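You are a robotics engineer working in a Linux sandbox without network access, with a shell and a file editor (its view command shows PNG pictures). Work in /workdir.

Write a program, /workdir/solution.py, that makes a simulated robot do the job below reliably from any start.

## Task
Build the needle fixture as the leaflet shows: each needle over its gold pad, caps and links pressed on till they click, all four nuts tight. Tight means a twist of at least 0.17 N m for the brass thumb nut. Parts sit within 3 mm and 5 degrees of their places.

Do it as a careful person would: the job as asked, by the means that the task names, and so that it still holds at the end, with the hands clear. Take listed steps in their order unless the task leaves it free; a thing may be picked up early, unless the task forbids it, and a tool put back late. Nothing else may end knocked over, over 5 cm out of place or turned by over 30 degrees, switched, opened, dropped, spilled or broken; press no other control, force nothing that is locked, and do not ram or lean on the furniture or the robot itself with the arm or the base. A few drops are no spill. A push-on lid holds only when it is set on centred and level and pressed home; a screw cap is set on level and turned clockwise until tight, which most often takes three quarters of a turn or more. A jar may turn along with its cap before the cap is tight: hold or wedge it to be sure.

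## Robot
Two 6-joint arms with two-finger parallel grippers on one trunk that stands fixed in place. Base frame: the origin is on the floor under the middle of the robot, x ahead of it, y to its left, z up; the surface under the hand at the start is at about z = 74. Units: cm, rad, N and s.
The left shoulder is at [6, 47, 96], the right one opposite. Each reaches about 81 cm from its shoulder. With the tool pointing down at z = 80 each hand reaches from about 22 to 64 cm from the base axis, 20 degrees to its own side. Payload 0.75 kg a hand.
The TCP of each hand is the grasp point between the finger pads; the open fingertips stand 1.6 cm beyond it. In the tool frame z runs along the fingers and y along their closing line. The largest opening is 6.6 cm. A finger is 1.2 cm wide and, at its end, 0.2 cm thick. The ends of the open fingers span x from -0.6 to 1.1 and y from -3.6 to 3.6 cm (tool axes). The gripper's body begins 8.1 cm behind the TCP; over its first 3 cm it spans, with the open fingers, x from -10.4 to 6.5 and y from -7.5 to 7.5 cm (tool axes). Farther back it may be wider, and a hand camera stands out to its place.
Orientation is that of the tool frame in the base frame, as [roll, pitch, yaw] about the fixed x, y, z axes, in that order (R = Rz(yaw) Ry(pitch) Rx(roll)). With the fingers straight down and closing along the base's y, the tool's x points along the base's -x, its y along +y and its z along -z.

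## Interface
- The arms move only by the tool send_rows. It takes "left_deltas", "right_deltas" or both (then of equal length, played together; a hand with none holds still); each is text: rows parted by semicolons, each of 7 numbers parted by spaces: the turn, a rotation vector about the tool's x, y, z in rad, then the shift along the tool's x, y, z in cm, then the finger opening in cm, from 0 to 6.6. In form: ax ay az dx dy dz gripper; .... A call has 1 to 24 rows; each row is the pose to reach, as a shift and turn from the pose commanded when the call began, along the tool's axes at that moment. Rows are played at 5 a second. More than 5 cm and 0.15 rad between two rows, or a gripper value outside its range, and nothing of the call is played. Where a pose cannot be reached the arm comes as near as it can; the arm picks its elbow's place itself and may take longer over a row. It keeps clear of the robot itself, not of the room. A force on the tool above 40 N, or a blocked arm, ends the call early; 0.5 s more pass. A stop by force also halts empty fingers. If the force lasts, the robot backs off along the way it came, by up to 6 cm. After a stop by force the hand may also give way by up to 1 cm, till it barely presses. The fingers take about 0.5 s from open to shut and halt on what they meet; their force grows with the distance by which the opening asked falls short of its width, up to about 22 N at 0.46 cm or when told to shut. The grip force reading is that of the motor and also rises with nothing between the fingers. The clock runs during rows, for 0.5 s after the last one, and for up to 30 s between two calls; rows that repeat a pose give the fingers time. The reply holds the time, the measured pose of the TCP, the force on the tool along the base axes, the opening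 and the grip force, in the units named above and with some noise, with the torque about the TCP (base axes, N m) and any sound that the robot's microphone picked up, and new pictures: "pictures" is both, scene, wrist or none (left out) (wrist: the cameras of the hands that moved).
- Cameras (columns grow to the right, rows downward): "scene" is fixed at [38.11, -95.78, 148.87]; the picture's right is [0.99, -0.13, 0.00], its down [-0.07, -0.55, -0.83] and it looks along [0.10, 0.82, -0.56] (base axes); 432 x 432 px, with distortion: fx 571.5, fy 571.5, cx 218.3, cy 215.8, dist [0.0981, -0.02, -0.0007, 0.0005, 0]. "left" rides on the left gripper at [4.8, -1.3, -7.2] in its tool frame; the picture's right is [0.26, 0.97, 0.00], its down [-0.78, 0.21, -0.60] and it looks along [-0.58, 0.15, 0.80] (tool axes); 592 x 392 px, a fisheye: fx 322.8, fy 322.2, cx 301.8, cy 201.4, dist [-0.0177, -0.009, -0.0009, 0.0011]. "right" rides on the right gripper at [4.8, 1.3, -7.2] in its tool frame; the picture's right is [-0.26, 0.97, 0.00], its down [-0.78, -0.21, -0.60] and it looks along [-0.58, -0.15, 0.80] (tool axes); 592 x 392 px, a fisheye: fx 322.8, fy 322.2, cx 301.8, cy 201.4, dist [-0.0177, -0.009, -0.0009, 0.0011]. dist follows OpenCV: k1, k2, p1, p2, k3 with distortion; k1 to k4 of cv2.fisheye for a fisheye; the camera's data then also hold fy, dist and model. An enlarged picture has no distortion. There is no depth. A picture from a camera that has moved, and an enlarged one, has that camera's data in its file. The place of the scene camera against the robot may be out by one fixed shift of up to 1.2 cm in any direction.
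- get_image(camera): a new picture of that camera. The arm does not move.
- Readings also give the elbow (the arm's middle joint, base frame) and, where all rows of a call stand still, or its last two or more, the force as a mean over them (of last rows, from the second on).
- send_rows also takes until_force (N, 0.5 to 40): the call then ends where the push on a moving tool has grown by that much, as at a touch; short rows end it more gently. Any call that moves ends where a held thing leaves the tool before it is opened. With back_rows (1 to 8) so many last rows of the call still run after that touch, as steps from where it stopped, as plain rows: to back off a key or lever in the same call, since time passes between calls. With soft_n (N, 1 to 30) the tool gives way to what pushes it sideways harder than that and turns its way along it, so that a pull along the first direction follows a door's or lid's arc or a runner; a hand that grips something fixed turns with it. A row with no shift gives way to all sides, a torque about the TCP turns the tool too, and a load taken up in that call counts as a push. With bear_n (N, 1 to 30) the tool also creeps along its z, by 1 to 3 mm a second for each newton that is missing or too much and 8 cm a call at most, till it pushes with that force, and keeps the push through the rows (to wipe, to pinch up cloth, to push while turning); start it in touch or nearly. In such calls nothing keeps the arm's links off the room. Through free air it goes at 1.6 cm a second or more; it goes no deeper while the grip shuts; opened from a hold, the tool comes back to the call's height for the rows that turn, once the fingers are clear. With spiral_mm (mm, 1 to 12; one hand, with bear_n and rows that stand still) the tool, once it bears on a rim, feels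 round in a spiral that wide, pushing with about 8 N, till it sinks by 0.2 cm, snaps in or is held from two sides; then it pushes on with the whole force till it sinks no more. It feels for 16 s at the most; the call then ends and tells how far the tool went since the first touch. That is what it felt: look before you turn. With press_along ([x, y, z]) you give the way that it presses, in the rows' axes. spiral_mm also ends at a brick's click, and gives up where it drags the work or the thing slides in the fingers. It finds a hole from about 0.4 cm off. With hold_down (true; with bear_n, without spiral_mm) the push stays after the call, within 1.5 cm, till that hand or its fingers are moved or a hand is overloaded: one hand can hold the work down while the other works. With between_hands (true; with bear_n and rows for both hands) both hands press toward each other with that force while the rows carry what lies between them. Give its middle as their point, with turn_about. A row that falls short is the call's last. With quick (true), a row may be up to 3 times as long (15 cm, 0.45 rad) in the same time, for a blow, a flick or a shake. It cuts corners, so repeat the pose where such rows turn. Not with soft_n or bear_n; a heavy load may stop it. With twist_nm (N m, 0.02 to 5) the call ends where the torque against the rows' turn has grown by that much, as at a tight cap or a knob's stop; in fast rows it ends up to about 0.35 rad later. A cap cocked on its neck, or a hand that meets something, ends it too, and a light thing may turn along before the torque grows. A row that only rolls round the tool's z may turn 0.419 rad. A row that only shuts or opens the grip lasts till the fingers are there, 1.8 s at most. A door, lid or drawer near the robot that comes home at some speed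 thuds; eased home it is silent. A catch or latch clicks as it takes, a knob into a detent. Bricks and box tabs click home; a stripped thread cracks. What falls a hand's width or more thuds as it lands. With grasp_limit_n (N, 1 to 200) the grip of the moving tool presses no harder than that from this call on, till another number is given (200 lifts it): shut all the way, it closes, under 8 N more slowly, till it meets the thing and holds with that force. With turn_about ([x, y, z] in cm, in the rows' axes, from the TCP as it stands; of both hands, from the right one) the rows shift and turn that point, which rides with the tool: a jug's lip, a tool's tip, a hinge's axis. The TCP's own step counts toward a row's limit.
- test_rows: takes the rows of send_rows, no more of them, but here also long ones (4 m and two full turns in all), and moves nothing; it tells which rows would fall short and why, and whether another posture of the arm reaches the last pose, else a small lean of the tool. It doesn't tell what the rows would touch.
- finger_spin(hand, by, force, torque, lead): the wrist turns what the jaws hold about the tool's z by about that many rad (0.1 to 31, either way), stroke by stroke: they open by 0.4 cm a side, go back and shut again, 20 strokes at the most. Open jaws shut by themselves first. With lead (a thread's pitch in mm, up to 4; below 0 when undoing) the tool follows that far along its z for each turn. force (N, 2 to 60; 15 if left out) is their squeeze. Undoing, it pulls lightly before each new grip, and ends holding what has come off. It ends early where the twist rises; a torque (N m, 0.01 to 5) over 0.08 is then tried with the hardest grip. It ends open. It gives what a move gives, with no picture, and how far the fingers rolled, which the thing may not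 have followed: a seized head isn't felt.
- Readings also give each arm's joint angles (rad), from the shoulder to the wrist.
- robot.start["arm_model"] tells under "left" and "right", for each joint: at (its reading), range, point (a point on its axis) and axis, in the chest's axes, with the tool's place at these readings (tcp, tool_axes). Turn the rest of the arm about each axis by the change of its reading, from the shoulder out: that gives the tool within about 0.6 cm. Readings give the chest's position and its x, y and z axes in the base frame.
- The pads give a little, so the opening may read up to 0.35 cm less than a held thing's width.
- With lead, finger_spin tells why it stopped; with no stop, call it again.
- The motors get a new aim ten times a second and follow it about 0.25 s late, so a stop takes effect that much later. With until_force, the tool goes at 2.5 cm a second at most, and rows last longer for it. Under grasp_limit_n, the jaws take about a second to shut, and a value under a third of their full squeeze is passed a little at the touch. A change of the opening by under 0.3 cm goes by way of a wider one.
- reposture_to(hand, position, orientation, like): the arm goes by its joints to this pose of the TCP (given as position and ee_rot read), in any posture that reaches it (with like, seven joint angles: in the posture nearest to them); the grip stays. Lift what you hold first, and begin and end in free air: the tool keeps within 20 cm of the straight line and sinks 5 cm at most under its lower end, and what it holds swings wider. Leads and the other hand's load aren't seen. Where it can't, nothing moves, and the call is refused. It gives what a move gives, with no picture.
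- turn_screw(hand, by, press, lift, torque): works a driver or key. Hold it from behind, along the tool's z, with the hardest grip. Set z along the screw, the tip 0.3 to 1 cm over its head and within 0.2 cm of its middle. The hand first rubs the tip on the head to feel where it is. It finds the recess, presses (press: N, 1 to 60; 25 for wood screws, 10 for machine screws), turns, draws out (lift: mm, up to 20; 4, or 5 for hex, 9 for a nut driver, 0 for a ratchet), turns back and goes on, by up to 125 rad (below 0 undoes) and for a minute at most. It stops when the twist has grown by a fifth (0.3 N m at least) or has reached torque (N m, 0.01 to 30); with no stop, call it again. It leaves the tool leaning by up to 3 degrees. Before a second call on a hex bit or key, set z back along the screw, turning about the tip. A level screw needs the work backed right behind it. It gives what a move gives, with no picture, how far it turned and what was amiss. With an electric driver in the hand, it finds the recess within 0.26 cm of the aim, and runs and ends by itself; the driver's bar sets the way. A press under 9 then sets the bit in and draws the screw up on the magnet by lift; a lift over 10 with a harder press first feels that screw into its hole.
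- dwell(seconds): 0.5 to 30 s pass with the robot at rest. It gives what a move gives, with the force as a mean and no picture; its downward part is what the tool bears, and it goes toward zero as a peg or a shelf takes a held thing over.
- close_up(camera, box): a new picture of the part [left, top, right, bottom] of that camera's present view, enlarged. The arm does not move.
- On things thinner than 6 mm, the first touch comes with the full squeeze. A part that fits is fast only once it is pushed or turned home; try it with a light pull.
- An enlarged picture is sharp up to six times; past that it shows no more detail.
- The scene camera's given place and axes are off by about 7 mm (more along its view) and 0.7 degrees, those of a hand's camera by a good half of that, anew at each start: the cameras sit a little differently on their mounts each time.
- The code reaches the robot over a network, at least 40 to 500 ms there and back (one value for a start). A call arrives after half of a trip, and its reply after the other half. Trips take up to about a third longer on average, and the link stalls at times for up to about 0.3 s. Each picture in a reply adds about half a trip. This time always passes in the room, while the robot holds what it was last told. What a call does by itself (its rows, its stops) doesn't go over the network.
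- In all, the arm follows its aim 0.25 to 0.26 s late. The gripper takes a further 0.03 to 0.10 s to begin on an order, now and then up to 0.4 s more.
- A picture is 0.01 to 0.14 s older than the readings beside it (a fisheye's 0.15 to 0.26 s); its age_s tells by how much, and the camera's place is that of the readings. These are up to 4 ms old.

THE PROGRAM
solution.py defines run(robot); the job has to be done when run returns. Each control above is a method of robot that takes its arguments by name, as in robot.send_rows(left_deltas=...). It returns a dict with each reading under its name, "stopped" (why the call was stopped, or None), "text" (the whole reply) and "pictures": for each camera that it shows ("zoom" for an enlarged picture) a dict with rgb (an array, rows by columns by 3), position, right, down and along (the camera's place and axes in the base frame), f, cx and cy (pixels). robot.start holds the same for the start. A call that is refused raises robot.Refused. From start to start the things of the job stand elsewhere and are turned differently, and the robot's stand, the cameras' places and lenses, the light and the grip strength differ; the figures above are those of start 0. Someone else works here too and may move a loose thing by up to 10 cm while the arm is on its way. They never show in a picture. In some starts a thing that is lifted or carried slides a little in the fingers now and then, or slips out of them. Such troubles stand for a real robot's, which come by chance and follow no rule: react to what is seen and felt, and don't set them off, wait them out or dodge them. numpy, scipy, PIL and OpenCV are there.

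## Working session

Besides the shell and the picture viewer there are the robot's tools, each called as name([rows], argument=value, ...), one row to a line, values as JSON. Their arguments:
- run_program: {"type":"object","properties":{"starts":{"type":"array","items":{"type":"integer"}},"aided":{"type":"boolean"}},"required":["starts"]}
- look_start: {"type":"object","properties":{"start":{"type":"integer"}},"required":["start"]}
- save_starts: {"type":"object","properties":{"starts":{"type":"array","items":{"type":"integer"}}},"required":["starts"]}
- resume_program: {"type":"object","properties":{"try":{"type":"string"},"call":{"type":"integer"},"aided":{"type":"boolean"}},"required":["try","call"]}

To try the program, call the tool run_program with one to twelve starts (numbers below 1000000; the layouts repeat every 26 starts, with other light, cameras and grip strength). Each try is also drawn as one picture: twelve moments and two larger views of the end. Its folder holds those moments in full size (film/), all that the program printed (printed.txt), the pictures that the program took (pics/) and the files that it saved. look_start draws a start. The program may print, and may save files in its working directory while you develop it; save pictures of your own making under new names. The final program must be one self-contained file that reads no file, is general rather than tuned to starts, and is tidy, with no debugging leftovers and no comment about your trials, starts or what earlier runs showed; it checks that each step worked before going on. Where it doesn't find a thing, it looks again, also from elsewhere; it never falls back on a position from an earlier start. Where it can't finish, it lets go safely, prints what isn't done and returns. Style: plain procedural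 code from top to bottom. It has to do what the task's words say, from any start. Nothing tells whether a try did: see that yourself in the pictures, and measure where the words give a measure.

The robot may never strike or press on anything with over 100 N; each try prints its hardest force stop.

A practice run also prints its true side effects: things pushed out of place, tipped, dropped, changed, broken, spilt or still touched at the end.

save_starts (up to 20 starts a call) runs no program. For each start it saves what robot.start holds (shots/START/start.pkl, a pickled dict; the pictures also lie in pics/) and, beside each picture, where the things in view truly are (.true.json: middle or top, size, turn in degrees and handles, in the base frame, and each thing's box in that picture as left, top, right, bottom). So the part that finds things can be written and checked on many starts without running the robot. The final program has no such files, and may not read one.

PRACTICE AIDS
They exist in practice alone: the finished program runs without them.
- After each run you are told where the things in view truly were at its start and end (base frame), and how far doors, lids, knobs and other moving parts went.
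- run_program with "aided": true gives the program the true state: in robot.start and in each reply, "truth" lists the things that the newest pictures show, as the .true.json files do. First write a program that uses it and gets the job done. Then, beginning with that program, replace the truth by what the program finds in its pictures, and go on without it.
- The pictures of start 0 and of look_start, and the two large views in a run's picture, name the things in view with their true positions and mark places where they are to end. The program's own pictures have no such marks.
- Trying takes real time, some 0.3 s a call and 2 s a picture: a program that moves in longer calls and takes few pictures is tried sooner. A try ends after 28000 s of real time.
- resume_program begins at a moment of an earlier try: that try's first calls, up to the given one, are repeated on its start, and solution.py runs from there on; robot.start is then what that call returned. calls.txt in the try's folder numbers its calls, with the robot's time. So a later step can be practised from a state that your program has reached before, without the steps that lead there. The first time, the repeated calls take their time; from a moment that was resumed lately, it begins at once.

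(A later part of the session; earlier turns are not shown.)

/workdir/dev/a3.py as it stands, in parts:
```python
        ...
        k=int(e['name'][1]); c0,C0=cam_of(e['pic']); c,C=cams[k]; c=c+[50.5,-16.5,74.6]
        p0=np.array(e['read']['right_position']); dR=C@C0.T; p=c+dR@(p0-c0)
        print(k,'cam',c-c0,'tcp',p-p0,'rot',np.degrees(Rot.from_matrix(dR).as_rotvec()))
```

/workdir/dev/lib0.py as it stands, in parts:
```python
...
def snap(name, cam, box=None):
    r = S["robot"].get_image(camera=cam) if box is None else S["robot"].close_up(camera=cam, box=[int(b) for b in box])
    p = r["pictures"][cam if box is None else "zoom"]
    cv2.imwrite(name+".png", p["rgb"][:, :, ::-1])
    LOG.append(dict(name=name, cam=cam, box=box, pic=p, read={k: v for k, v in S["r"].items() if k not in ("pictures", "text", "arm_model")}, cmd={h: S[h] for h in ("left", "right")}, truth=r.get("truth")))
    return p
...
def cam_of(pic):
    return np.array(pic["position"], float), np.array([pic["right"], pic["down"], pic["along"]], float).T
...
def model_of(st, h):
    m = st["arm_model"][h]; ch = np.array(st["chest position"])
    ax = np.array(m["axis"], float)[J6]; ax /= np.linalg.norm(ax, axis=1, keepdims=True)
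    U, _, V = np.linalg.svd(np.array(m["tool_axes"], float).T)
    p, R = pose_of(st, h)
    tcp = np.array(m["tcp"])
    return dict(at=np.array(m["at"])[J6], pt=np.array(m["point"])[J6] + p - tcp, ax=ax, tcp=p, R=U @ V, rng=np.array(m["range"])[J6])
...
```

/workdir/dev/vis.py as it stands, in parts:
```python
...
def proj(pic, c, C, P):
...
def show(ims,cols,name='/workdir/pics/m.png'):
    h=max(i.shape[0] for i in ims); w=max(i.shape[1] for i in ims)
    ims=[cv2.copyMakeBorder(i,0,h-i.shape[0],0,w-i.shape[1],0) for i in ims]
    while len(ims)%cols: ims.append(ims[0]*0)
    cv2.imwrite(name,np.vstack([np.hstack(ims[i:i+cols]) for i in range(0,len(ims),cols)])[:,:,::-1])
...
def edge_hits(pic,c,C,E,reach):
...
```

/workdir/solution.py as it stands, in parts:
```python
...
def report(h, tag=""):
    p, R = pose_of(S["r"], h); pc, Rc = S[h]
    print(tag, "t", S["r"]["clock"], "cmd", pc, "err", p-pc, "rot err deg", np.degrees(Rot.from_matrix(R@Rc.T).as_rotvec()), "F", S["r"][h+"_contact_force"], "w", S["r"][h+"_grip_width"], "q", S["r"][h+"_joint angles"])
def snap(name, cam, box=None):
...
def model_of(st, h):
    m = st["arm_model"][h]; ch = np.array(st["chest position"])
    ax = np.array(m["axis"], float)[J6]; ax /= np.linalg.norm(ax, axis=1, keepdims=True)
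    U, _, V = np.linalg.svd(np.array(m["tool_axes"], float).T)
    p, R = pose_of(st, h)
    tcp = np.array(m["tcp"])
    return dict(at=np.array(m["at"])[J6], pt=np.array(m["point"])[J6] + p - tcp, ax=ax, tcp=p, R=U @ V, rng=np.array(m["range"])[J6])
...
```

```bash
cd /workdir/dev; cat > a13.py <<'EOF'
from vis import *
L=pickle.load(open('/workdir/runs/011_start7/log.pkl','rb'))
F=[e for e in L if e['name']=='fin']
ims=[]
for e in F:
    p=e['pic']; print(e['read']['right_grip_width'],e['box'],p['f'],p['cx'],p['cy'])
    im=(255*(p['rgb']/255.)**0.6).astype(np.uint8); ims.append(im)
show([ims[i] for i in (0,1,4,5,6,7)],3)
EOF
python3 a13.py
```

```text
6.6 [np.float64(126.22526961316629), np.float64(144.89184037914362), np.float64(236.2252696131663), np.float64(254.89184037914362)] 1438.7 889.4 308.3
6.6 [np.float64(373.49081129447836), np.float64(89.0353383379682), np.float64(483.49081129447836), np.float64(199.0353383379682)] 1330.4 -298.6 577.6
4.99 [np.float64(149.2179855453448), np.float64(139.12653051275143), np.float64(259.2179855453448), np.float64(249.12653051275143)] 1521.3 795.1 335.2
4.99 [np.float64(345.48343456844515), np.float64(94.68317460481728), np.float64(455.48343456844515), np.float64(204.68317460481728)] 1456.1 -196.0 565.8
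2.99 [np.float64(180.51418460588332), np.float64(131.47457968015127), np.float64(290.5141846058833), np.float64(241.47457968015127)] 1608.1 650.7 379.9
2.99 [np.float64(309.10645691880904), np.float64(102.28575691989124), np.float64(419.10645691880904), np.float64(212.28575691989124)] 1586.9 -35.6 535.1
0.97 [np.float64(242.8311439895043), np.float64(116.88274000371192), np.float64(352.8311439895043), np.float64(226.88274000371192)] 1675.2 322.4 461.6
0.0 [np.float64(242.83114398950426), np.float64(116.88274000371169), np.float64(352.83114398950426), np.float64(226.8827400037117)] 1675.2 322.4 461.6
```

View /workdir/pics/m.png

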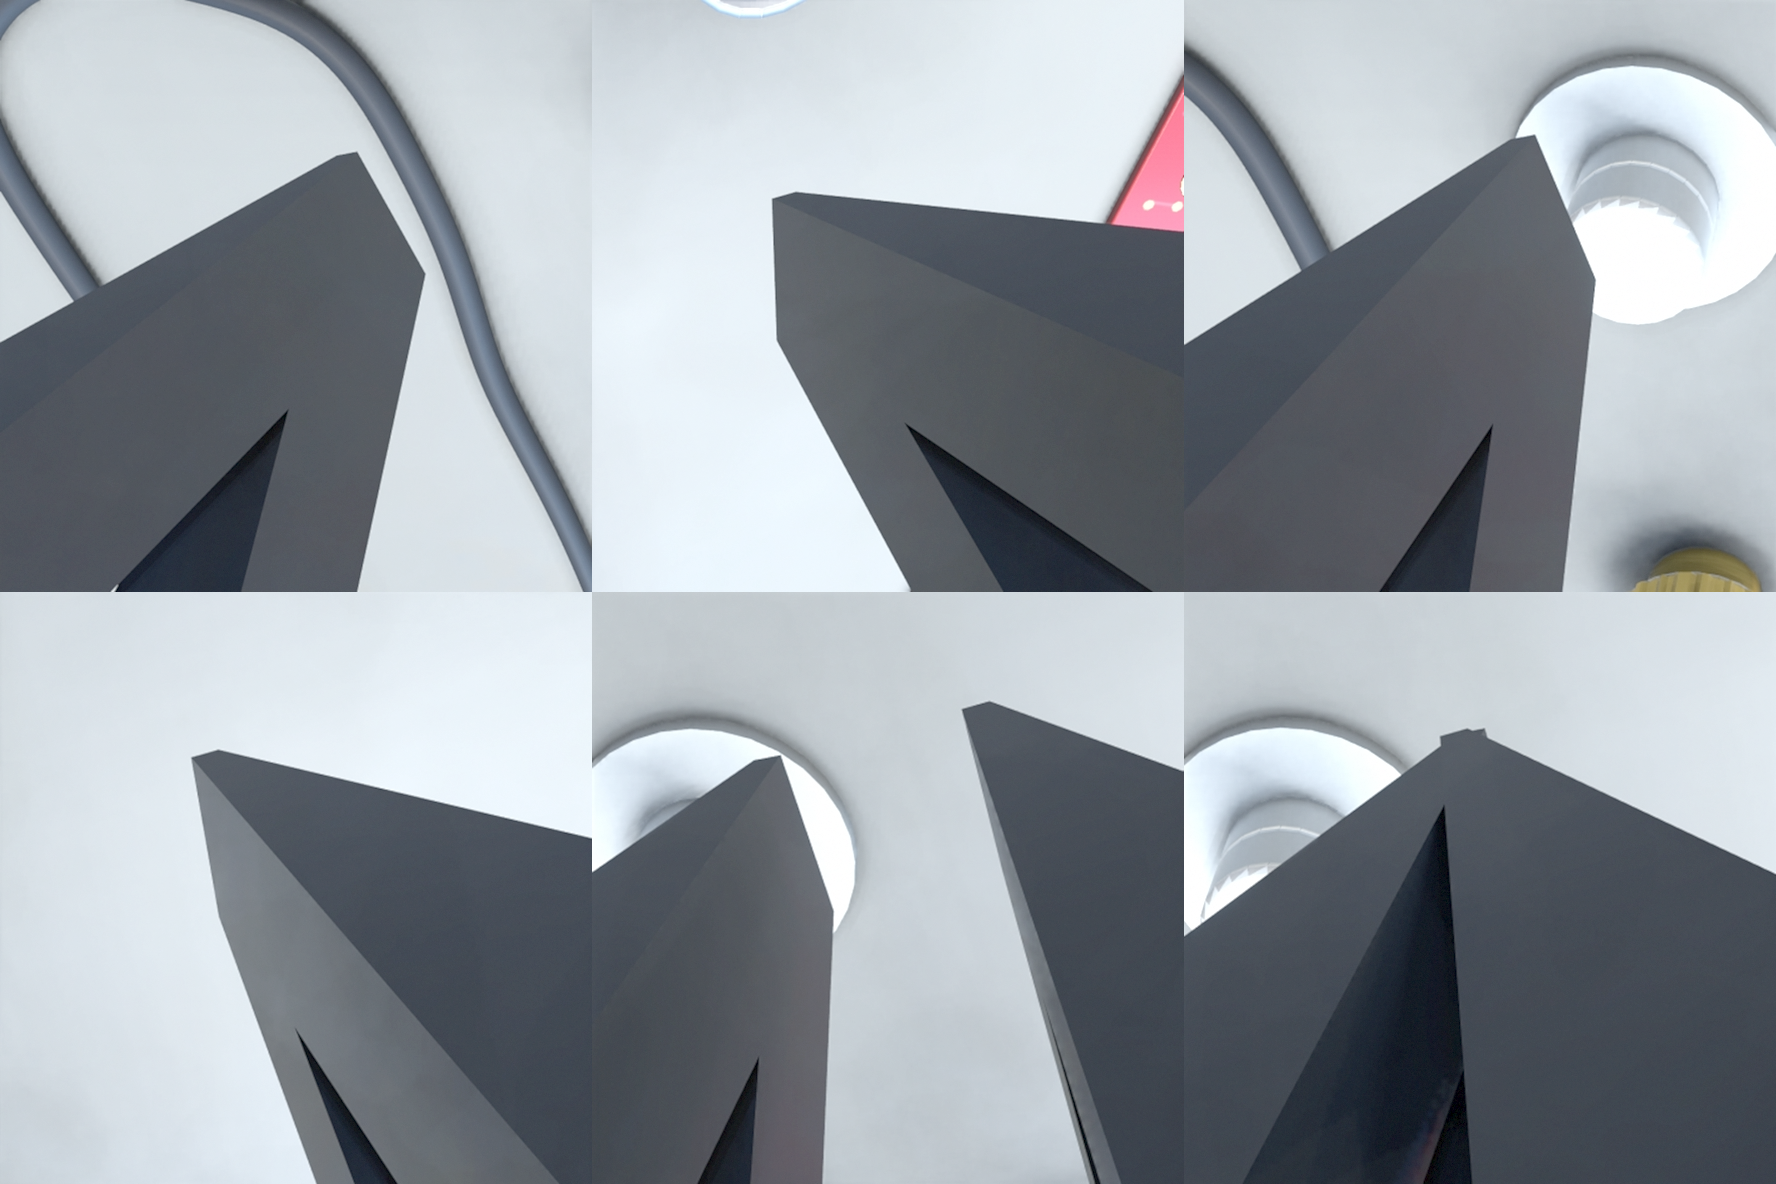

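```bash
cd /workdir/dev; cat > a14.py <<'EOF'
from vis import *
from lib0 import pose_of
runs=[]
for s in (7,1,2):
    L=pickle.load(open('/workdir/runs/011_start%d/log.pkl'%s,'rb')); st=L[0]['start']
    am=st['arm_model']['right']; R0=np.array(am['tool_axes']).T; p0=np.array(st['right_position']); c0,C0=cam_of(st['pictures']['right'])
    F=[e for e in L if e['name']=='fin']
    runs.append(dict(cm=R0.T@(c0-p0),Cm=R0.T@C0,F=F)); print(runs[-1]['cm'])
r=runs[0]
pk={0:(-1,[(357,152),(425,274),(337,156),(0,343),(357,591)]),1:(1,[(180,199),(185,340),(204,192),(591,231),(318,591)]),4:(-1,[(351,135),(411,280),(328,140),(0,344),(379,591)]),5:(1,[(192,166),(219,323),(219,158),(591,246),(317,591)])}
def pts(G,s,w): return G*[1,s,1]+[0,s*w/2,0]
def f(x):
    G=x[6:].reshape(5,3); c=r['cm']+x[:3]; C=Rot.from_rotvec(x[3:6]).as_matrix()@r['Cm']; out=[]
    for i,(s,uv) in pk.items():
        e=r['F'][i]; u=proj(e['pic'],c,C,pts(G,s,e['read']['right_grip_width'])); uv=np.array(uv,float)
        out+=list((u[:3]-uv[:3]).ravel())
        for k,o in ((3,2),(4,1)):
            t=uv[k]-uv[o]; t/=np.linalg.norm(t); out.append((u[k]-uv[k])@[-t[1],t[0]])
    return np.r_[out,x[3:6]/0.005,(G[0,0]+G[1,0])*1e3,(G[0,2]+G[1,2])*1e3-3200,(G[3,2]+1.5)*1e3,(G[4,2]+1.5)*1e3]
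x=least_squares(f,np.r_[np.zeros(6),.6,0,1.6,-.6,0,1.6,.6,.2,1.6,1.5,1.5,-1.5,-.6,0,-1.5]); print(x.x[:6],x.x[6:].reshape(5,3),x.fun.std())
G=x.x[6:].reshape(5,3)
def edges(G,s,w):
    P=pts(G,s,w); t=np.linspace(.1,.95,14)[:,None]
    return np.concatenate([np.c_[P[a]+(P[b]-P[a])*(t if a!=0 or b!=2 else t[5:9]),np.tile(P[b]-P[a],(14 if a!=0 or b!=2 else 4,1))] for a,b in ((0,1),(2,3),(1,4),(0,2))])
X=np.r_[np.tile(x.x[:6],3),G.ravel()]
for reach in (90,60,30,15,8,4,2,2):
    H=[]
    for k,r in enumerate(runs):
        for i in range(6):
            e=r['F'][i]; s=(-1,1)[i%2]; w=e['read']['right_grip_width']
            c=r['cm']+X[6*k:6*k+3]; C=Rot.from_rotvec(X[6*k+3:6*k+6]).as_matrix()@r['Cm']
            H.append((k,e['pic'],s,w,edge_hits(e['pic'],c,C,edges(X[18:].reshape(5,3),s,w),reach if k else min(reach,4))))
    def f(x):
        G=x[18:].reshape(5,3); out=[]
        for k,pic,s,w,(uv,n,ok) in H:
            r=runs[k]; c=r['cm']+x[6*k:6*k+3]; C=Rot.from_rotvec(x[6*k+3:6*k+6]).as_matrix()@r['Cm']
            out.append(((proj(pic,c,C,edges(G,s,w)[ok,:3])-uv[ok])*n[ok]).sum(1))
        return np.r_[np.concatenate(out),x[:18].reshape(3,6)[:,3:].ravel()/0.007,(G[0,0]+G[1,0])*1e3,(G[0,2]+G[1,2])*1e3-3200,(G[3,2]+1.5)*1e3,(G[4,2]+1.5)*1e3,(x[18:]-X[18:])*(300 if reach>8 else 0)]
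    o=least_squares(f,X,loss='cauchy',f_scale=max(.5,reach/4),max_nfev=15); X=o.x
print(X[:18].reshape(3,6),X[18:].reshape(5,3),np.median(abs(o.fun)))
EOF
python3 a14.py
```

```text
[ 4.809  1.239 -7.15 ]
[ 4.861  1.25  -7.142]
[ 4.78   1.299 -7.132]
[-0.616 -0.007  0.729  0.004 -0.    -0.002] [[ 0.488  0.009  1.615]
 [-0.488 -0.005  1.585]
 [ 0.485  0.158  1.635]
 [ 1.1    1.532 -1.5  ]
 [-1.644  0.304 -1.5  ]] 0.948898090708505
[[-0.577 -0.01   0.72   0.003 -0.004 -0.002]
 [-0.161 -0.434  0.127  0.001  0.002  0.009]
 [-0.45   0.006 -0.417 -0.003  0.     0.011]] [[ 0.495  0.018  1.618]
 [-0.495 -0.     1.582]
 [ 0.486  0.175  1.649]
 [ 1.123  1.51  -1.5  ]
 [-1.601  0.307 -1.5  ]] 0.24623604226786183
```

```bash
mkdir -p /workdir/src; cd /workdir; python3 - <<'EOF'
import pickle, numpy as np, textwrap
M,_=pickle.load(open('dev/ba2.pkl','rb')); M=M/1.0014
from scipy.spatial import cKDTree
d,_=cKDTree(M).query(M,2); M=M[d[:,1]>0.12]
M=M[np.lexsort((M[:,1],M[:,0]))]
print(len(M))
t=' '.join('%d, %d,'%(round(p[0]*100),round(p[1]*100)) for p in M)
open('src/05_dots.py','w').write('# Solder dots printed on the base, in hundredths of a cm from its middle.\nDOTS = np.reshape([\n'+textwrap.fill(t,100,initial_indent='    ',subsequent_indent='    ')+'\n], (-1, 2)) / 100\nDOTS = np.c_[DOTS, np.zeros(len(DOTS))]\n')
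EOF
cat > src/10_geom.py <<'EOF'


# ---------------------------------------------------------------- geometry

def rot(vector):
    return cv2.Rodrigues(np.asarray(vector, float))[0]


def rot_z(angle):
    return rot([0, 0, angle])


def rot_vector(R):
    return Rotation.from_matrix(R).as_rotvec()


def frame(p=(0, 0, 0), R=None):
    T = np.eye(4)
    T[:3, 3] = p
    if R is not None:
        T[:3, :3] = R
    return T


def flat_frame(x, y, z, yaw=0.0):
    return frame((x, y, z), rot_z(yaw))


def step_frame(x):
    """The frame that shifts by x[:3] and turns by x[3:6]."""
    return frame(x[:3], rot(x[3:6]))


def frame_step(T):
    return np.r_[T[:3, 3], rot_vector(T[:3, :3])]


def shifted(T, shift):
    return frame(T[:3, 3] + shift, T[:3, :3])


def raised(T, height):
    return shifted(T, np.array([0, 0, height]))


def apply(T, points):
    return np.asarray(points, float) @ T[:3, :3].T + T[:3, 3]


def yaw_of(T):
    return np.arctan2(T[1, 0], T[0, 0])


def lean_of(T):
    return np.arccos(np.clip(T[2, 2], -1, 1))


def wrap(angle):
    return (angle + np.pi) % (2 * np.pi) - np.pi


def squared_up(R):
    u, _, v = np.linalg.svd(np.asarray(R, float))
    return u @ v


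def blend(A, B, t):
    turn = rot_vector(A[:3, :3].T @ B[:3, :3])
    return frame(A[:3, 3] + t * (B[:3, 3] - A[:3, 3]), A[:3, :3] @ rot(t * turn))


def hand_frame(tip, yaw=0.0, lean=0.0):
    """Fingertips at tip, pointing down and leaning forward along the heading yaw."""
    return frame(tip, rot_z(yaw) @ rot([0, -lean, 0]) @ np.diag([-1.0, 1.0, -1.0]))


def solve(residual, x, rounds=4, step=1e-5):
    """Gauss-Newton; gives the solution and its information matrix."""
    x = np.array(x, float)
    for _ in range(rounds):
        r = residual(x)
        J = np.array([(residual(x + step * e) - r) / step for e in np.eye(len(x))]).T
        x = x - np.linalg.lstsq(J, r, rcond=None)[0]
    return x, J.T @ J


def softened(r, scale):
    """Residuals whose squares sum to Cauchy's robust loss."""
    return np.sign(r) * scale * np.sqrt(np.log1p((r / scale) ** 2))
EOF
cat > src/20_arm.py <<'EOF'


# ---------------------------------------------------------------- arm model

def new_arm(robot, side):
    start = robot.start
    model = start["arm_model"][side]
    chest = np.array(start["chest position"], float)
    axes = np.array(model["axis"], float)[JOINTS]
    tool = frame(np.array(model["tcp"]) + chest, squared_up(np.transpose(model["tool_axes"])))
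    picture = start["pictures"][side]
    arm = {
        "side": side, "sign": 1 if side == "left" else -1,
        "zero": np.array(model["at"])[JOINTS], "range": np.array(model["range"])[JOINTS],
        "points": np.array(model["point"])[JOINTS] + chest,
        "axes": axes / np.linalg.norm(axes, axis=1, keepdims=True),
        "tool": tool, "aim": tool, "q": np.array(model["at"])[JOINTS], "grip": OPEN,
        "lens": {key: picture[key] for key in ("f", "fy", "cx", "cy", "dist", "model")},
        "size": picture["rgb"].shape[1::-1],
        "mounts": [inv(tool) @ picture_frame(picture)],
        "errors": np.zeros(len(ERROR_SPREAD)), "sights": [], "trim": np.zeros(6),
        "reply": start, "held": None,
    }
    arm["mount"] = arm["mounts"][0]
    arm["tip"] = inv(arm["mount"]) @ frame(TIP_IN_TOOL)
    return arm


def picture_frame(picture):
    axes = np.transpose([picture["right"], picture["down"], picture["along"]])
    return frame(picture["position"], squared_up(axes))


def forward(arm, q):
    """The tool's frame as the motors read it, and its Jacobian."""
    R, t = np.eye(3), np.zeros(3)
    axes, points = np.empty((6, 3)), np.empty((6, 3))
    for j, turn in enumerate(q - arm["zero"]):
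        axis, point = arm["axes"][j], arm["points"][j]
        axes[j], points[j] = R @ axis, R @ point + t
        Q = rot(axis * turn)
        t, R = t + R @ (point - Q @ point), R @ Q
    T = frame(t, R) @ arm["tool"]
    return T, np.r_[np.cross(axes, T[:3, 3] - points).T, axes.T]


def true_camera(arm, q, errors=None):
    """The camera's true frame: joint offsets, sag, the camera's mount and the arm's foot."""
    e = arm["errors"] if errors is None else errors
    T, J = forward(arm, q + e[:6])
    sag = J @ (np.r_[0, e[17:21], 0] * J[2] / 30)
    T = frame(T[:3, 3] + sag[:3], rot(sag[3:]) @ T[:3, :3])
    lean = rot([e[15], e[16], 0])
    shoulder = arm["points"][1]
    return frame(shoulder - lean @ shoulder + e[12:15], lean) @ T @ step_frame(e[6:12]) @ arm["mount"]


def true_tip(arm, q=None):
    """The frame midway between the fingertips, with the tool's axes."""
    return true_camera(arm, arm["q"] if q is None else q) @ arm["tip"]


def first_guess(arm, T):
    """Joint angles for a tool frame, elbow up, from the lengths of the links."""
    shoulder, elbow, wrist = arm["points"][[1, 2, 4]]
    upper, fore = np.linalg.norm(elbow - shoulder), np.linalg.norm(wrist - elbow)
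    reach = T[:3, 3] - T[:3, 2] * np.linalg.norm(arm["tool"][:3, 3] - wrist) - shoulder
    span = np.linalg.norm(reach)
    bend = (span ** 2 - upper ** 2 - fore ** 2) / (2 * upper * fore)
    if abs(bend) >= 0.995:
        return None
    bend = np.arccos(bend)
    upper_tilt = np.arccos(reach[2] / span) - np.arctan2(fore * np.sin(bend), upper + fore * np.cos(bend))
    offset = np.arccos((elbow - shoulder)[2] / upper) - arm["zero"][1]
    heading = np.arctan2(reach[1], reach[0])
    q = np.array([heading * arm["axes"][0, 2], upper_tilt - offset, bend + offset, 0, 0, 0])
    local = rot([0, np.pi / 2 - q[1] - q[2], 0]) @ rot_z(-heading) @ T[:3, 2]
    q[4] = np.arccos(np.clip(local[0], -1, 1))
    q[3] = arm["sign"] * np.arctan2(-local[1], -local[2])
    T0, J = forward(arm, q)
    q[5] = rot_vector(T[:3, :3] @ T0[:3, :3].T) @ J[3:, 5]
    return q


def read_joints(arm, T, q):
    """Joint angles near q at which the motors read the tool frame T."""
    for _ in range(3):
        T0, J = forward(arm, q)
        q = q + np.linalg.solve(J, np.r_[T[:3, 3] - T0[:3, 3], rot_vector(T[:3, :3] @ T0[:3, :3].T)])
    return q


def joints_for(arm, tip, near=None):
    """Joint readings that truly put the fingertips at the frame tip, or None."""
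    q = first_guess(arm, tip @ inv(arm["mount"] @ arm["tip"])) if near is None else near
    for _ in range(12 if q is not None else 0):
        T = true_tip(arm, q)
        tool, J = forward(arm, q)
        turn = rot_vector(tip[:3, :3] @ T[:3, :3].T)
        shift = tip[:3, 3] - T[:3, 3] - np.cross(turn, T[:3, 3] - tool[:3, 3])
        change = np.linalg.lstsq(J, np.r_[shift, turn], rcond=None)[0]
        q = q + change * min(1.0, 0.3 / (np.abs(change).max() + 1e-9))
        if np.abs(change).max() < 1e-4:
            return q
    return None


def margin_of(arm, q):
    """How far the joints are from their stops and from a straight elbow or wrist, in rad."""
    if q is None:
        return -1.0
    stops = np.minimum(q - arm["range"][:, 0], arm["range"][:, 1] - q) - [0, 0.01, 0, 0, 0.05, 0.08]
    return min(stops.min(), q[2] - 0.55, q[4] - 0.3, 1.9 - abs(q[3]))


# ---------------------------------------------------------------- moving

def take_reply(arm, reply):
    side = arm["side"]
    tool = frame(reply[side + "_position"], Rotation.from_euler("xyz", reply[side + "_ee_rot"]).as_matrix())
    q = np.array(reply[side + "_joint angles"])[JOINTS]
    T, J = forward(arm, q)
    miss = np.r_[tool[:3, 3] - T[:3, 3], rot_vector(tool[:3, :3] @ T[:3, :3].T), np.zeros(6)]
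    weight = np.repeat([100, 1500, 1000, 1000], 3)
    arm["q"] = q + np.linalg.lstsq(np.r_[J, np.eye(6)] * weight[:, None], miss * weight, rcond=None)[0]
    arm["reply"] = reply
    arm["width"] = reply[side + "_grip_width"]


def lags(arm, q):
    """By how much each joint's command leads it when it moves toward less and toward more."""
    reach = abs(forward(arm, q)[1][2, 1])
    low, high = LAG_LOW.copy(), LAG_HIGH.copy()
    low[1], high[1] = low[1] * reach, high[1] * reach
    return low + arm["trim"], high + arm["trim"]


def lead(arm, q, way):
    """The command that makes the joints pass q; way runs from -1 to 1 for each."""
    low, high = lags(arm, q)
    return q + (low + high) / 2 + way * (high - low) / 2


def play(robot, arm, commands, grip=None, **options):
    """Sends joint commands as rows; grip is one opening or one for each row."""
    grips = np.broadcast_to(arm["grip"] if grip is None else grip, len(commands))
    for first in range(0, len(commands), 24):
        rows = []
        for q, opening in zip(commands[first:first + 24], grips[first:]):
            step = frame_step(inv(arm["aim"]) @ forward(arm, q)[0])
            rows.append(np.r_[step[3:].round(3), step[:3].round(2), round(float(opening), 2)])
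        text = ";".join(" ".join("%.3f" % value for value in row) for row in rows)
        reply = robot.send_rows(**{arm["side"] + "_deltas": text}, pictures="none", **options)
        arm["aim"] = arm["aim"] @ frame(rows[-1][3:6], rot(rows[-1][:3]))
        arm["grip"] = rows[-1][6]
        take_reply(arm, reply)
        if reply["stopped"]:
            return reply["stopped"]
    return None


def take_command(robot, arm, q):
    """Commands a pose outright, so that the rows that follow start from a known one."""
    T = forward(arm, lead(arm, q, 0))[0]
    angles = Rotation.from_matrix(T[:3, :3]).as_euler("xyz")
    reply = robot.reposture_to(hand=arm["side"], position=T[:3, 3].tolist(), orientation=angles.tolist(),
                               like=np.insert(q, 2, 0).tolist())
    arm["aim"] = T
    take_reply(arm, reply)


def commands_along(arm, path, stride, swing=0.13):
    """Rows through the joint path, no longer than stride (cm) and swing (rad)."""
    out = []
    for a, b in zip(path, path[1:]):
        frames = [forward(arm, a + (b - a) * t)[0] for t in np.linspace(0, 1, 5)]
        steps = np.array([frame_step(inv(A) @ B) for A, B in zip(frames, frames[1:])])
        shift, turn = np.linalg.norm(steps[:, :3], axis=1).max(), np.linalg.norm(steps[:, 3:], axis=1).max()
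        count = int(np.ceil(max(4 * shift / stride, 4 * turn / swing, 1e-6)))
        way = np.clip((b - a) / 0.002, -1, 1)
        out += [lead(arm, a + (b - a) * (i + 1) / count, way) for i in range(count)]
    return out


def follow(robot, arm, path, stride=3.0, grip=None, rest=1):
    """Moves from where the arm is through the joint path, and eases off at its end."""
    commands = commands_along(arm, [arm["q"]] + list(path), stride)
    eased = (commands[-1] + lead(arm, path[-1], 0)) / 2
    return play(robot, arm, commands + commands[-1:] + [eased] * rest, grip)
EOF
cat > src/30_camera.py <<'EOF'


# ---------------------------------------------------------------- pictures

def project(view, points):
    """Pixels of points given in the frame in which view["frame"] is the camera."""
    T = view["frame"]
    X = (np.atleast_2d(points) - T[:3, 3]) @ T[:3, :3]
    if view.get("model") == "fisheye":
        radius = np.hypot(X[:, 0], X[:, 1]) + 1e-9
        angle = np.arctan2(radius, X[:, 2])
        bent = np.polyval(np.r_[view["dist"][::-1], 1], np.minimum(angle, 1.3) ** 2) * angle
        plane = X[:, :2] * (bent / radius)[:, None]
    else:
        plane = X[:, :2] / np.maximum(X[:, 2:], 1e-3)
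    return plane * [view["f"], view.get("fy", view["f"])] + [view["cx"], view["cy"]]


def seen_from(view, T):
    return dict(view, frame=T)


def inside(view, pixels, border=4):
    height, width = view["rgb"].shape[:2]
    return (pixels.min(axis=-1) > border) & (pixels[..., 0] < width - border) & (pixels[..., 1] < height - border)


def sample(image, pixels):
    pixels = np.clip(pixels, -1e4, 1e4).astype(np.float32)
    return cv2.remap(image, pixels[..., 0], pixels[..., 1], cv2.INTER_LINEAR, borderMode=cv2.BORDER_REPLICATE)


def look(robot, arm, points=None, least=50):
    """A picture from the hand's camera, enlarged to hold the given points."""
    if points is None:
        picture = robot.get_image(camera=arm["side"])["pictures"][arm["side"]]
    else:
        pixels = project(dict(arm["lens"], frame=true_camera(arm, arm["q"])), points)
        size = np.array(arm["size"])
        pixels = np.clip(pixels, 0, size)
        half = np.clip(np.ptp(pixels, axis=0).max() / 2, least, size.min() / 2 - 1)
        middle = np.clip((pixels.min(axis=0) + pixels.max(axis=0)) / 2, half, size - half)
        box = np.r_[middle - half, middle + half].round().astype(int).tolist()
        picture = robot.close_up(camera=arm["side"], box=box)["pictures"]["zoom"]
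    read = picture_frame(picture)
    if len(arm["mounts"]) < 8:
        arm["mounts"].append(inv(forward(arm, arm["q"])[0]) @ read)
        arm["mount"] = frame(np.median([T[:3, 3] for T in arm["mounts"]], axis=0),
                             squared_up(sum(T[:3, :3] for T in arm["mounts"])))
    arm["q"] = read_joints(arm, read @ inv(arm["mount"]), arm["q"])
    view = {key: picture[key] for key in ("rgb", "f", "fy", "cx", "cy", "dist", "model") if key in picture}
    view.update(read=read, q=arm["q"], frame=true_camera(arm, arm["q"]), tip=arm["tip"], width=arm["width"],
                smooth=cv2.GaussianBlur(picture["rgb"].astype(np.float32), (0, 0), 0.8))
    return view


def from_above(view, low, high, z, scale):
    """The picture laid on the level plane at z; rows run along x and columns along y."""
    x, y = np.meshgrid(np.arange(low[0], high[0], 1 / scale), np.arange(low[1], high[1], 1 / scale), indexing="ij")
    pixels = project(view, np.c_[x.ravel(), y.ravel(), np.full(x.size, z)]).reshape(x.shape + (2,))
    return sample(view["rgb"], pixels), pixels


def line(a, b, spacing=0.15, trim=0.06):
    """Points along an edge, each with its direction."""
    a, b = np.array(a, float), np.array(b, float)
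    length = np.linalg.norm(b - a)
    t = np.linspace(trim / length, 1 - trim / length, max(2, int(length / spacing)))[:, None]
    return np.c_[a + (b - a) * t, np.tile((b - a) / length, (len(t), 1))]


def find_edges(view, edges, reach):
    """For each model point, the best edge in the picture within reach pixels across it."""
    pixels = project(view, edges[:, :3])
    along = project(view, edges[:, :3] + 0.01 * edges[:, 3:]) - pixels
    along /= np.linalg.norm(along, axis=1, keepdims=True) + 1e-12
    across = np.c_[-along[:, 1], along[:, 0]]
    offsets = np.arange(-reach - 2, reach + 2.1, 0.5)
    spots = pixels[:, None] + offsets[:, None] * across[:, None]
    profile = sum(sample(view["smooth"], spots + k * along[:, None]) for k in (-1.5, 0, 1.5)) / 3
    slope = np.linalg.norm(profile[:, 4:] - profile[:, :-4], axis=2) / np.sqrt(40 + profile[:, 2:-2].mean(axis=2))
    offsets, middle = offsets[3:-3], slope[:, 1:-1]
    peak = (middle >= slope[:, 2:]) & (middle > slope[:, :-2])
    best = (np.sqrt(middle) * peak * np.exp(-0.5 * (offsets / reach) ** 2)).argmax(axis=1)
    rows = np.arange(len(best))
    before, top, after = slope[rows, best], slope[rows, best + 1], slope[rows, best + 2]
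    offset = offsets[best] + 0.25 * (after - before) / (2 * top - before - after + 1e-6) * peak[rows, best]
    found = peak[rows, best] & (top > EDGE_SLOPE) & inside(view, pixels)
    return pixels + offset[:, None] * across, across, found
EOF
cat > src/40_calibrate.py <<'EOF'


# ---------------------------------------------------------------- the base as a measure

def find_dots(view, scale=30):
    """Bright dots on the blue plate, for a view whose frame is given in the base's axes."""
    low, high = -PLATE_HALF - 1.5, PLATE_HALF + 1.5
    image, pixels = from_above(view, low, high, 0, scale)
    light = image[..., 0] * np.float32(0.6) + image[..., 1] * np.float32(0.4)
    blob = cv2.GaussianBlur(light, (0, 0), 1.5) - cv2.GaussianBlur(light, (0, 0), 3.5)
    light = cv2.GaussianBlur(light, (0, 0), 1.2)
    ring = cv2.circle(np.zeros((13, 13), np.uint8), (6, 6), 6, 1, 1)
    ground = cv2.medianBlur(image, 15).astype(int)
    dot = ((blob == cv2.dilate(blob, np.ones((5, 5)))) & (blob > 2) & (light - cv2.dilate(light, ring) > 6)
           & (ground[..., 2] > ground[..., 0] + 15) & inside(view, pixels))
    i, j = np.nonzero(dot[1:-1, 1:-1])
    i, j = i + 1, j + 1
    di = (blob[i + 1, j] - blob[i - 1, j]) / (4 * blob[i, j] - 2 * blob[i + 1, j] - 2 * blob[i - 1, j] + 1e-6)
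    dj = (blob[i, j + 1] - blob[i, j - 1]) / (4 * blob[i, j] - 2 * blob[i, j + 1] - 2 * blob[i, j - 1] + 1e-6)
    points = np.c_[low[0] + (i + di) / scale, low[1] + (j + dj) / scale, np.zeros(len(i))]
    return points, project(view, points)


def match_dots(points, slack, turns, scales):
    """The pairs of seen and printed dots that most agree on one shift."""
    best = (np.zeros(0, int), np.zeros(0, int))
    middle = points.mean(axis=0)
    for turn in turns:
        for scale in scales:
            shifts = (DOTS[None] - (scale * (points - middle) @ rot_z(turn).T + middle)[:, None])[..., :2]
            i, j = np.nonzero(np.abs(shifts).max(axis=2) < slack)
            if len(i) <= len(best[0]):
                continue
            tree = cKDTree(shifts[i, j])
            agree = tree.query_ball_point(tree.data[tree.query_ball_point(tree.data, 0.13, return_length=True).argmax()], 0.16)
            if len(agree) > len(best[0]):
                best = (i[agree], j[agree])
    return best


def sight_plate(view, plate, rough=False):
    """The camera's frame in the base's axes, measured from the dots, with its information; or None."""
    prior = T = inv(plate) @ view["frame"]
    spread = np.repeat([2.0, 0.08] if rough else [0.5, 0.01], 3)
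    points, pixels = find_dots(seen_from(view, T))
    if len(points) < 6:
        return None
    if rough:
        i, j = match_dots(points, 3.0, np.radians(np.arange(-9, 9.1, 1.5)), (0.92, 0.96, 1.0, 1.04, 1.08))
    else:
        i, j = match_dots(points, 0.7, np.radians([0, -1, 1]), (1.0,))
    for tolerance in (0.3, 0.2, 0.12, 0.08) if rough else (0.15, 0.08):
        if len(i) < 6:
            return None
        def miss(x):
            moved = T @ step_frame(x)
            error = project(seen_from(view, moved), DOTS[j]) - pixels[i]
            return np.r_[softened(error.ravel(), 1.0) / 0.3, frame_step(inv(prior) @ moved) / spread]
        x, information = solve(miss, np.zeros(6))
        T = T @ step_frame(x)
        points, pixels = find_dots(seen_from(view, T)) if rough else (points, pixels)
        if not len(points):
            return None
        gaps = np.linalg.norm(project(seen_from(view, T), DOTS)[None] - pixels[:, None], axis=2)
        size = view["f"] / np.linalg.norm(points - T[:3, 3], axis=1)
        i = np.nonzero(gaps.min(axis=1) < tolerance * size)[0]
        j = gaps.argmin(axis=1)[i]
    if len(i) < (18 if rough else 7):
        return None
    return {"frame": T, "information": information, "count": len(i), "read": view["read"], "q": view["q"]}


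def refit(bench, arm, move_plate):
    """Fits the arm's errors, and the base's place if asked, to all the arm's sights of the base."""
    plate = bench["plate"]
    sights = arm["sights"][:12] + arm["sights"][12:][-12:]
    joints = [read_joints(arm, s["read"] @ inv(arm["mount"]), s["q"]) for s in sights]
    weights = [np.linalg.cholesky(inv(inv(s["information"]) + np.diag(ARM_NOISE ** 2))).T for s in sights]
    count = len(ERROR_SPREAD)

    def placed(x):
        return plate @ flat_frame(x[count], x[count + 1], 0, x[count + 2])

    def miss(x):
        parts = [x[:count] / ERROR_SPREAD, x[count:] / (3.0 if move_plate else 1e-4)]
        for sight, q, weight in zip(sights, joints, weights):
            where = placed(x) if sight["plate"] is plate else sight["plate"]
            parts.append(softened(weight @ frame_step(inv(where @ sight["frame"]) @ true_camera(arm, q, x[:count])), 6.0))
        return np.concatenate(parts)

    x, _ = solve(miss, np.r_[arm["errors"], 0, 0, 0], rounds=4 if len(sights) < 5 else 2)
    arm["errors"] = x[:count]
    plate[:] = placed(x)


def find_plate(views):
    """The base's rough frame: the place and turn at which a plate covers the most blue."""
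    low, high, scale = np.array([20, -50]), np.array([85, 50]), 2
    blue = 0
    for view in views:
        image, pixels = from_above(view, low, high, PLATE_TOP, scale)
        r, g, b = image.astype(int).transpose(2, 0, 1)
        usable = inside(view, pixels) & ~behind_fingers(view, pixels)
        blue = blue + usable * np.where((b > 1.6 * r + 10) & (b > 1.15 * g), 1.0, -0.4)
    blue = np.clip(blue, -0.4, 1).astype(np.float32)
    best = (0.3, None)
    for yaw in np.radians(np.arange(-88, 90, 4)):
        x, y = np.mgrid[-30:31, -30:31] / scale
        local = np.abs(np.stack([x, y], axis=2) @ rot_z(yaw)[:2, :2])
        within = (local < PLATE_HALF).all(axis=2)
        rim = (local < PLATE_HALF + 1.5).all(axis=2) & ~within
        score = cv2.filter2D(blue, -1, ((within * 1.0 - rim) / within.sum()).astype(np.float32))
        if score.max() > best[0]:
            i, j = np.unravel_index(score.argmax(), score.shape)
            best = (score.max(), flat_frame(low[0] + i / scale, low[1] + j / scale, PLATE_TOP, yaw))
    return best[1]


def plate_corners(plate, extra=0.0, z=0.0):
    x, y = PLATE_HALF + extra
    return apply(plate, [[x, y, z], [-x, y, z], [-x, -y, z], [x, -y, z]])


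# ---------------------------------------------------------------- the fingers as a measure

def finger_points(points, side, width):
    return np.array(points) * [1, side, 1] + [0, side * width / 2, 0]


def behind_fingers(view, pixels, grow=0.12):
    """Which pixels the hand's own fingers cover."""
    if "fingers" not in view:
        mask = np.zeros(view["rgb"].shape[:2], np.uint8)
        own = seen_from(view, inv(view["tip"]))
        for side in (-1, 1):
            for hull in FINGER_HULLS:
                corners = finger_points(hull, side, view["width"])
                cloud = (corners[:, None] + np.linspace(0, 1, 6)[:, None, None, None] * (corners - corners[:, None]))
                outline = cv2.convexHull(np.clip(project(own, cloud.reshape(-1, 3)), -4000, 4000).astype(np.int32))
                cv2.fillConvexPoly(mask, outline, 1)
        view["fingers"] = cv2.distanceTransform(1 - mask, cv2.DIST_L2, 3)
    return sample(view["fingers"], pixels.reshape(1, -1, 2) if pixels.ndim < 3 else pixels).reshape(pixels.shape[:-1]) < 2 + grow * view["f"] / 10


def measure_fingers(arm, view):
    """Finds the fingertips' frame against the camera from the outline of the open fingers."""
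    edges = []
    for side in (-1, 1):
        near, far, outer, back, front = finger_points(FINGER_OUTLINE, side, view["width"])
        edges += [line(near, far, 0.06), line(outer, (outer + back) / 2, 0.08), line(far, front, 0.12)]
    edges = np.concatenate(edges)
    nominal = inv(frame(TIP_IN_TOOL)) @ arm["mount"]
    dark = cv2.GaussianBlur(np.log(view["smooth"].mean(axis=2) + 10), (0, 0), 3.0)
    centres = np.array([finger_points([[0, 0.3, -1.0]], np.sign(e[1]), view["width"])[0] for e in edges])

    def contrast(shift):
        own = seen_from(view, shifted(nominal, shift))
        pixels = project(own, edges[:, :3])
        along = project(own, edges[:, :3] + 0.01 * edges[:, 3:]) - pixels
        across = along[:, ::-1] * [-1, 1] / np.linalg.norm(along, axis=1, keepdims=True)
        across *= np.sign(((pixels - project(own, centres)) * across).sum(axis=1))[:, None]
        sides = sample(dark, np.array([pixels + 5 * across, pixels - 5 * across]))
        return np.clip(sides[0] - sides[1], -0.7, 0.7).mean()

    grid = np.mgrid[-1.2:1.3:0.2, -1.0:1.1:0.2, -1.5:1.6:0.25].reshape(3, -1).T
    T = shifted(nominal, max(grid, key=contrast))
    for reach in (14, 8, 4, 2):
        pixels, across, found = find_edges(seen_from(view, T), edges, reach)

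        def miss(x):
            moved = step_frame(x) @ T
            error = ((project(seen_from(view, moved), edges[found, :3]) - pixels[found]) * across[found]).sum(axis=1)
            off = np.r_[moved[:3, 3] - nominal[:3, 3], rot_vector(moved[:3, :3] @ nominal[:3, :3].T)]
            return np.r_[softened(error, reach / 4), off / np.repeat([0.6, 0.005], 3)]

        x, _ = solve(miss, np.zeros(6))
        share = (np.abs(miss(x)[:-6]) < 0.6).sum() / len(edges)
        T = step_frame(x) @ T
    if share > 0.6:
        arm["tip"] = inv(T)
    return share > 0.6
EOF
cat > src/00_head.py <<'EOF'
"""Builds the needle fixture.  Lengths are in cm and angles in rad."""
import cv2
import numpy as np
from numpy.linalg import inv
from scipy.spatial import cKDTree
from scipy.spatial.transform import Rotation

# The arms.
JOINTS = [0, 1, 3, 4, 5, 6]
OPEN = 6.6
TIP_IN_TOOL = (0.3, 0.0, 1.6)
LAG_LOW = np.array([-2.5, -0.66, -13.0, -3.0, -4.0, -2.5]) / 1000
LAG_HIGH = np.array([2.5, -0.1, -3.0, 3.0, 3.0, 2.5]) / 1000
ERROR_SPREAD = np.array([0.015, 0.01, 0.02, 0.05, 0.05, 0.05, 0.7, 0.7, 0.7, 0.006, 0.006, 0.006,
                         0.7, 0.7, 0.4, 0.006, 0.006, 0.003, 0.004, 0.006, 0.006])
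ARM_NOISE = np.repeat([0.02, 0.001], 3)
# One finger, from the middle of its tip's inner edge: its outline, and solids that hold it.
FINGER_OUTLINE = [[0.495, 0.018, 0.018], [-0.495, 0.0, -0.018], [0.486, 0.175, 0.049],
                  [1.123, 1.51, -3.1], [-1.601, 0.307, -3.1]]
FINGER_HULLS = [
    [[0.5, 0, 0], [-0.5, 0, 0], [0.5, 0.18, 0.05], [-0.5, 0.18, 0.05], [1.35, 0.4, -4.2], [1.35, 2.0, -4.2],
     [-2.0, 0.4, -4.2], [-2.0, 2.0, -4.2]],
    [[1.5, 0.4, -4.2], [1.5, 3.0, -4.2], [-2.0, 0.4, -4.2], [-2.0, 3.0, -4.2], [2.0, 0.4, -7.5], [2.0, 3.0, -7.5],
     [-3.0, 0.6, -7.5], [-3.0, 3.0, -7.5]],
]
EDGE_SLOPE = 0.6

# The bench and the base.
TABLE = 74.0
PLATE_TOP = TABLE + 1.0
PLATE_HALF = np.array([7.5, 10.0])
EOF
cat > dev/hook.py <<'EOF'


import pickle, time
np.set_printoptions(precision=3, suppress=True, linewidth=160)
LOG = []
_look = look
def look(robot, arm, *a, **k):
    view = _look(robot, arm, *a, **k)
    rec = {x: y for x, y in view.items() if x not in ("smooth", "rgb")}
    rec.update(jpg=cv2.imencode(".png", view["rgb"][:, :, ::-1])[1], side=arm["side"], tag=TAG[0], n=len(LOG))
    view["n"] = len(LOG)
    LOG.append(rec)
    return view
TAG = [""]
def dump(**k):
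    pickle.dump(dict(views=LOG, **k), open("log.pkl", "wb"))
EOF
cat > dev/build.sh <<'EOF'
#!/bin/bash
# usage: build.sh [test file]
cd /workdir
if [ -n "$1" ]; then cat src/*.py dev/hook.py dev/$1 > solution.py; else cat src/*.py > solution.py; fi
cat src/*.py > dev/sol.py
python3 -m py_compile solution.py
EOF
chmod +x dev/build.sh; dev/build.sh; cd dev; cat > t1.py <<'EOF'
import pickle, types, time, sol, numpy as np, vis
from sol import *
st=pickle.load(open('/workdir/shots/0/start.pkl','rb')); robot=types.SimpleNamespace(start=st)
for side in ('left','right'):
    arm=new_arm(robot,side); s=arm['sign']
    for yaw,lean,p in ((0,0,[40,s*20,80]),(1,0.4,[50,s*10,76]),(-2,-0.3,[30,s*40,90])):
        T=hand_frame(p,yaw,lean); t=time.time(); g=first_guess(arm,T@inv(arm['mount']@arm['tip'])); q=joints_for(arm,T); print(g,q,time.time()-t)
ims=[]
for s in range(0,20):
    st=pickle.load(open('/workdir/shots/%d/start.pkl'%s,'rb')); robot=types.SimpleNamespace(start=st); vs=[];ok=[]
    for side in ('left','right'):
        arm=new_arm(robot,side); p=st['pictures'][side]
        v=dict(p,frame=true_camera(arm,arm['q']),tip=arm['tip'],width=6.6,smooth=cv2.GaussianBlur(p['rgb'].astype(np.float32),(0,0),.8)); 
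        ok.append((measure_fingers(arm,v),frame_step(arm['mount']@arm['tip']).round(3))); v['tip']=arm['tip']; vs.append(v)
        if s<2:
            px=np.mgrid[:392,:592][::-1].transpose(1,2,0).astype(float); m=behind_fingers(v,px); im=p['rgb'].copy(); im[m,0]=120; ims.append(im)
    P=find_plate(vs); print(s,None if P is None else (P[:2,3],round(np.degrees(yaw_of(P)))),ok)
vis.show(ims,2)
EOF
time python3 t1.py
```

```text
126
[0.667 0.499 1.711 0.    0.931 0.666] [0.667 0.499 1.711 0.001 0.932 0.665] 0.005720853805541992
[ 0.836  1.154  0.641 -0.388  1.465  1.9  ] [ 0.836  1.154  0.642 -0.387  1.464  1.9  ] 0.004899740219116211
[ 0.551 -0.209  2.345 -0.341  1.069 -1.275] [ 0.552 -0.209  2.344 -0.342  1.07  -1.274] 0.004715681076049805
[0.667 0.499 1.711 0.    0.932 0.666] [0.667 0.499 1.711 0.001 0.932 0.666] 0.004579782485961914
[ 0.651  0.775  1.408  0.241  0.594 -0.525] [ 0.651  0.775  1.408  0.24   0.594 -0.524] 0.004582405090332031
[ 0.044 -0.337  2.46   0.34   0.907  1.848] [ 0.044 -0.336  2.46   0.342  0.907  1.847] 0.004736185073852539
0 (array([52.5, -1. ]), 0) [(np.True_, array([ 0.751, -0.111,  1.887,  0.003,  0.   , -0.002])), (np.True_, array([ 0.204, -0.265,  2.307,  0.001, -0.001, -0.004]))]
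1 (array([54.,  9.]), 0) [(np.True_, array([ 1.349, -0.391,  1.135,  0.007,  0.002, -0.006])), (np.True_, array([ 0.126,  0.555,  1.557,  0.001, -0.   , -0.001]))]
2 (array([59.5, -4. ]), -4) [(np.True_, array([ 0.766,  0.157,  1.113,  0.001, -0.001, -0.001])), (np.True_, array([ 0.478,  0.02 ,  1.926,  0.004,  0.001, -0.008]))]
3 (array([58., -4.]), 0) [(np.True_, array([ 0.17 , -0.033,  1.207, -0.   , -0.002,  0.005])), (np.True_, array([-0.567,  0.225,  2.514, -0.002, -0.002,  0.004]))]
4 (array([57.,  2.]), 12) [(np.True_, array([ 0.627,  0.21 ,  1.897,  0.   ,  0.002, -0.004])), (np.True_, array([ 0.073, -0.858,  1.834,  0.001, -0.   ,  0.001]))]
5 (array([56. ,  1.5]), 88) [(np.True_, array([ 0.089,  0.001,  1.286,  0.002, -0.003, -0.001])), (np.True_, array([ 0.221, -0.395,  1.732,  0.007, -0.002, -0.006]))]
6 (array([54. ,  7.5]), -4) [(np.True_, array([ 0.392, -0.014,  2.068,  0.004, -0.001, -0.01 ])), (np.True_, array([ 0.967, -0.018,  1.322,  0.002,  0.001, -0.003]))]
7 (array([54. , -0.5]), 0) [(np.True_, array([-0.089,  0.431,  1.825, -0.003, -0.001,  0.004])), (np.True_, array([ 0.628,  0.04 ,  0.838, -0.003,  0.   ,  0.003]))]
8 (array([53. , -1.5]), -4) [(np.True_, array([ 0.401, -0.188,  1.861, -0.   , -0.002,  0.004])), (np.True_, array([ 0.588, -0.556,  2.02 ,  0.002,  0.001,  0.002]))]
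9 (array([53.5,  7.5]), 0) [(np.True_, array([ 0.413, -0.211,  1.398,  0.002, -0.   ,  0.001])), (np.True_, array([ 0.787,  0.405,  1.222, -0.001, -0.001, -0.001]))]
10 (array([54.5, -1. ]), -4) [(np.True_, array([ 0.593, -0.436,  1.799,  0.002, -0.   , -0.001])), (np.True_, array([ 0.551, -0.14 ,  1.423,  0.   , -0.001,  0.001]))]
11 (array([58. ,  3.5]), 0) [(np.True_, array([ 1.017,  0.155,  1.029,  0.001, -0.002, -0.006])), (np.True_, array([-0.297,  0.218,  1.454,  0.001, -0.001, -0.001]))]
12 (array([ 55., -13.]), 0) [(np.True_, array([-0.273,  0.457,  1.948, -0.002, -0.003, -0.001])), (np.True_, array([ 0.306, -0.002,  2.167,  0.001, -0.001, -0.001]))]
13 (array([55., 11.]), 0) [(np.True_, array([ 0.51 , -0.175,  1.693,  0.001, -0.001,  0.002])), (np.True_, array([ 0.144,  0.089,  2.201, -0.001, -0.002, -0.001]))]
14 (array([56.5, -1.5]), 0) [(np.True_, array([ 0.449, -0.326,  2.044,  0.003, -0.001, -0.006])), (np.True_, array([ 0.233,  0.216,  1.657,  0.001, -0.001,  0.   ]))]
15 (array([56. , -1.5]), 4) [(np.True_, array([ 0.503,  0.261,  2.142,  0.002, -0.001, -0.002])), (np.True_, array([ 0.475, -0.232,  0.816,  0.001, -0.001, -0.001]))]
16 (array([58. , -1.5]), 4) [(np.True_, array([ 0.776,  0.059,  1.364, -0.001,  0.001,  0.002])), (np.True_, array([ 0.474, -0.174,  2.138, -0.001, -0.002,  0.   ]))]
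17 (array([ 50. , -16.5]), 0) [(np.True_, array([0.839, 0.18 , 2.304, 0.004, 0.001, 0.   ])), (np.True_, array([ 0.125, -0.601,  2.642, -0.001, -0.002,  0.001]))]
18 (array([56., -1.]), 84) [(np.True_, array([ 0.146, -0.103,  1.496,  0.003, -0.002, -0.004])), (np.True_, array([ 0.448, -0.164,  1.614,  0.001, -0.001, -0.001]))]
19 (array([56.5,  2. ]), 0) [(np.True_, array([-0.215,  0.482,  1.873,  0.004, -0.002, -0.007])), (np.True_, array([ 0.278, -0.182,  1.641,  0.003, -0.002, -0.001]))]
real	0m56.850s
user	0m56.144s
sys	0m0.393s
```

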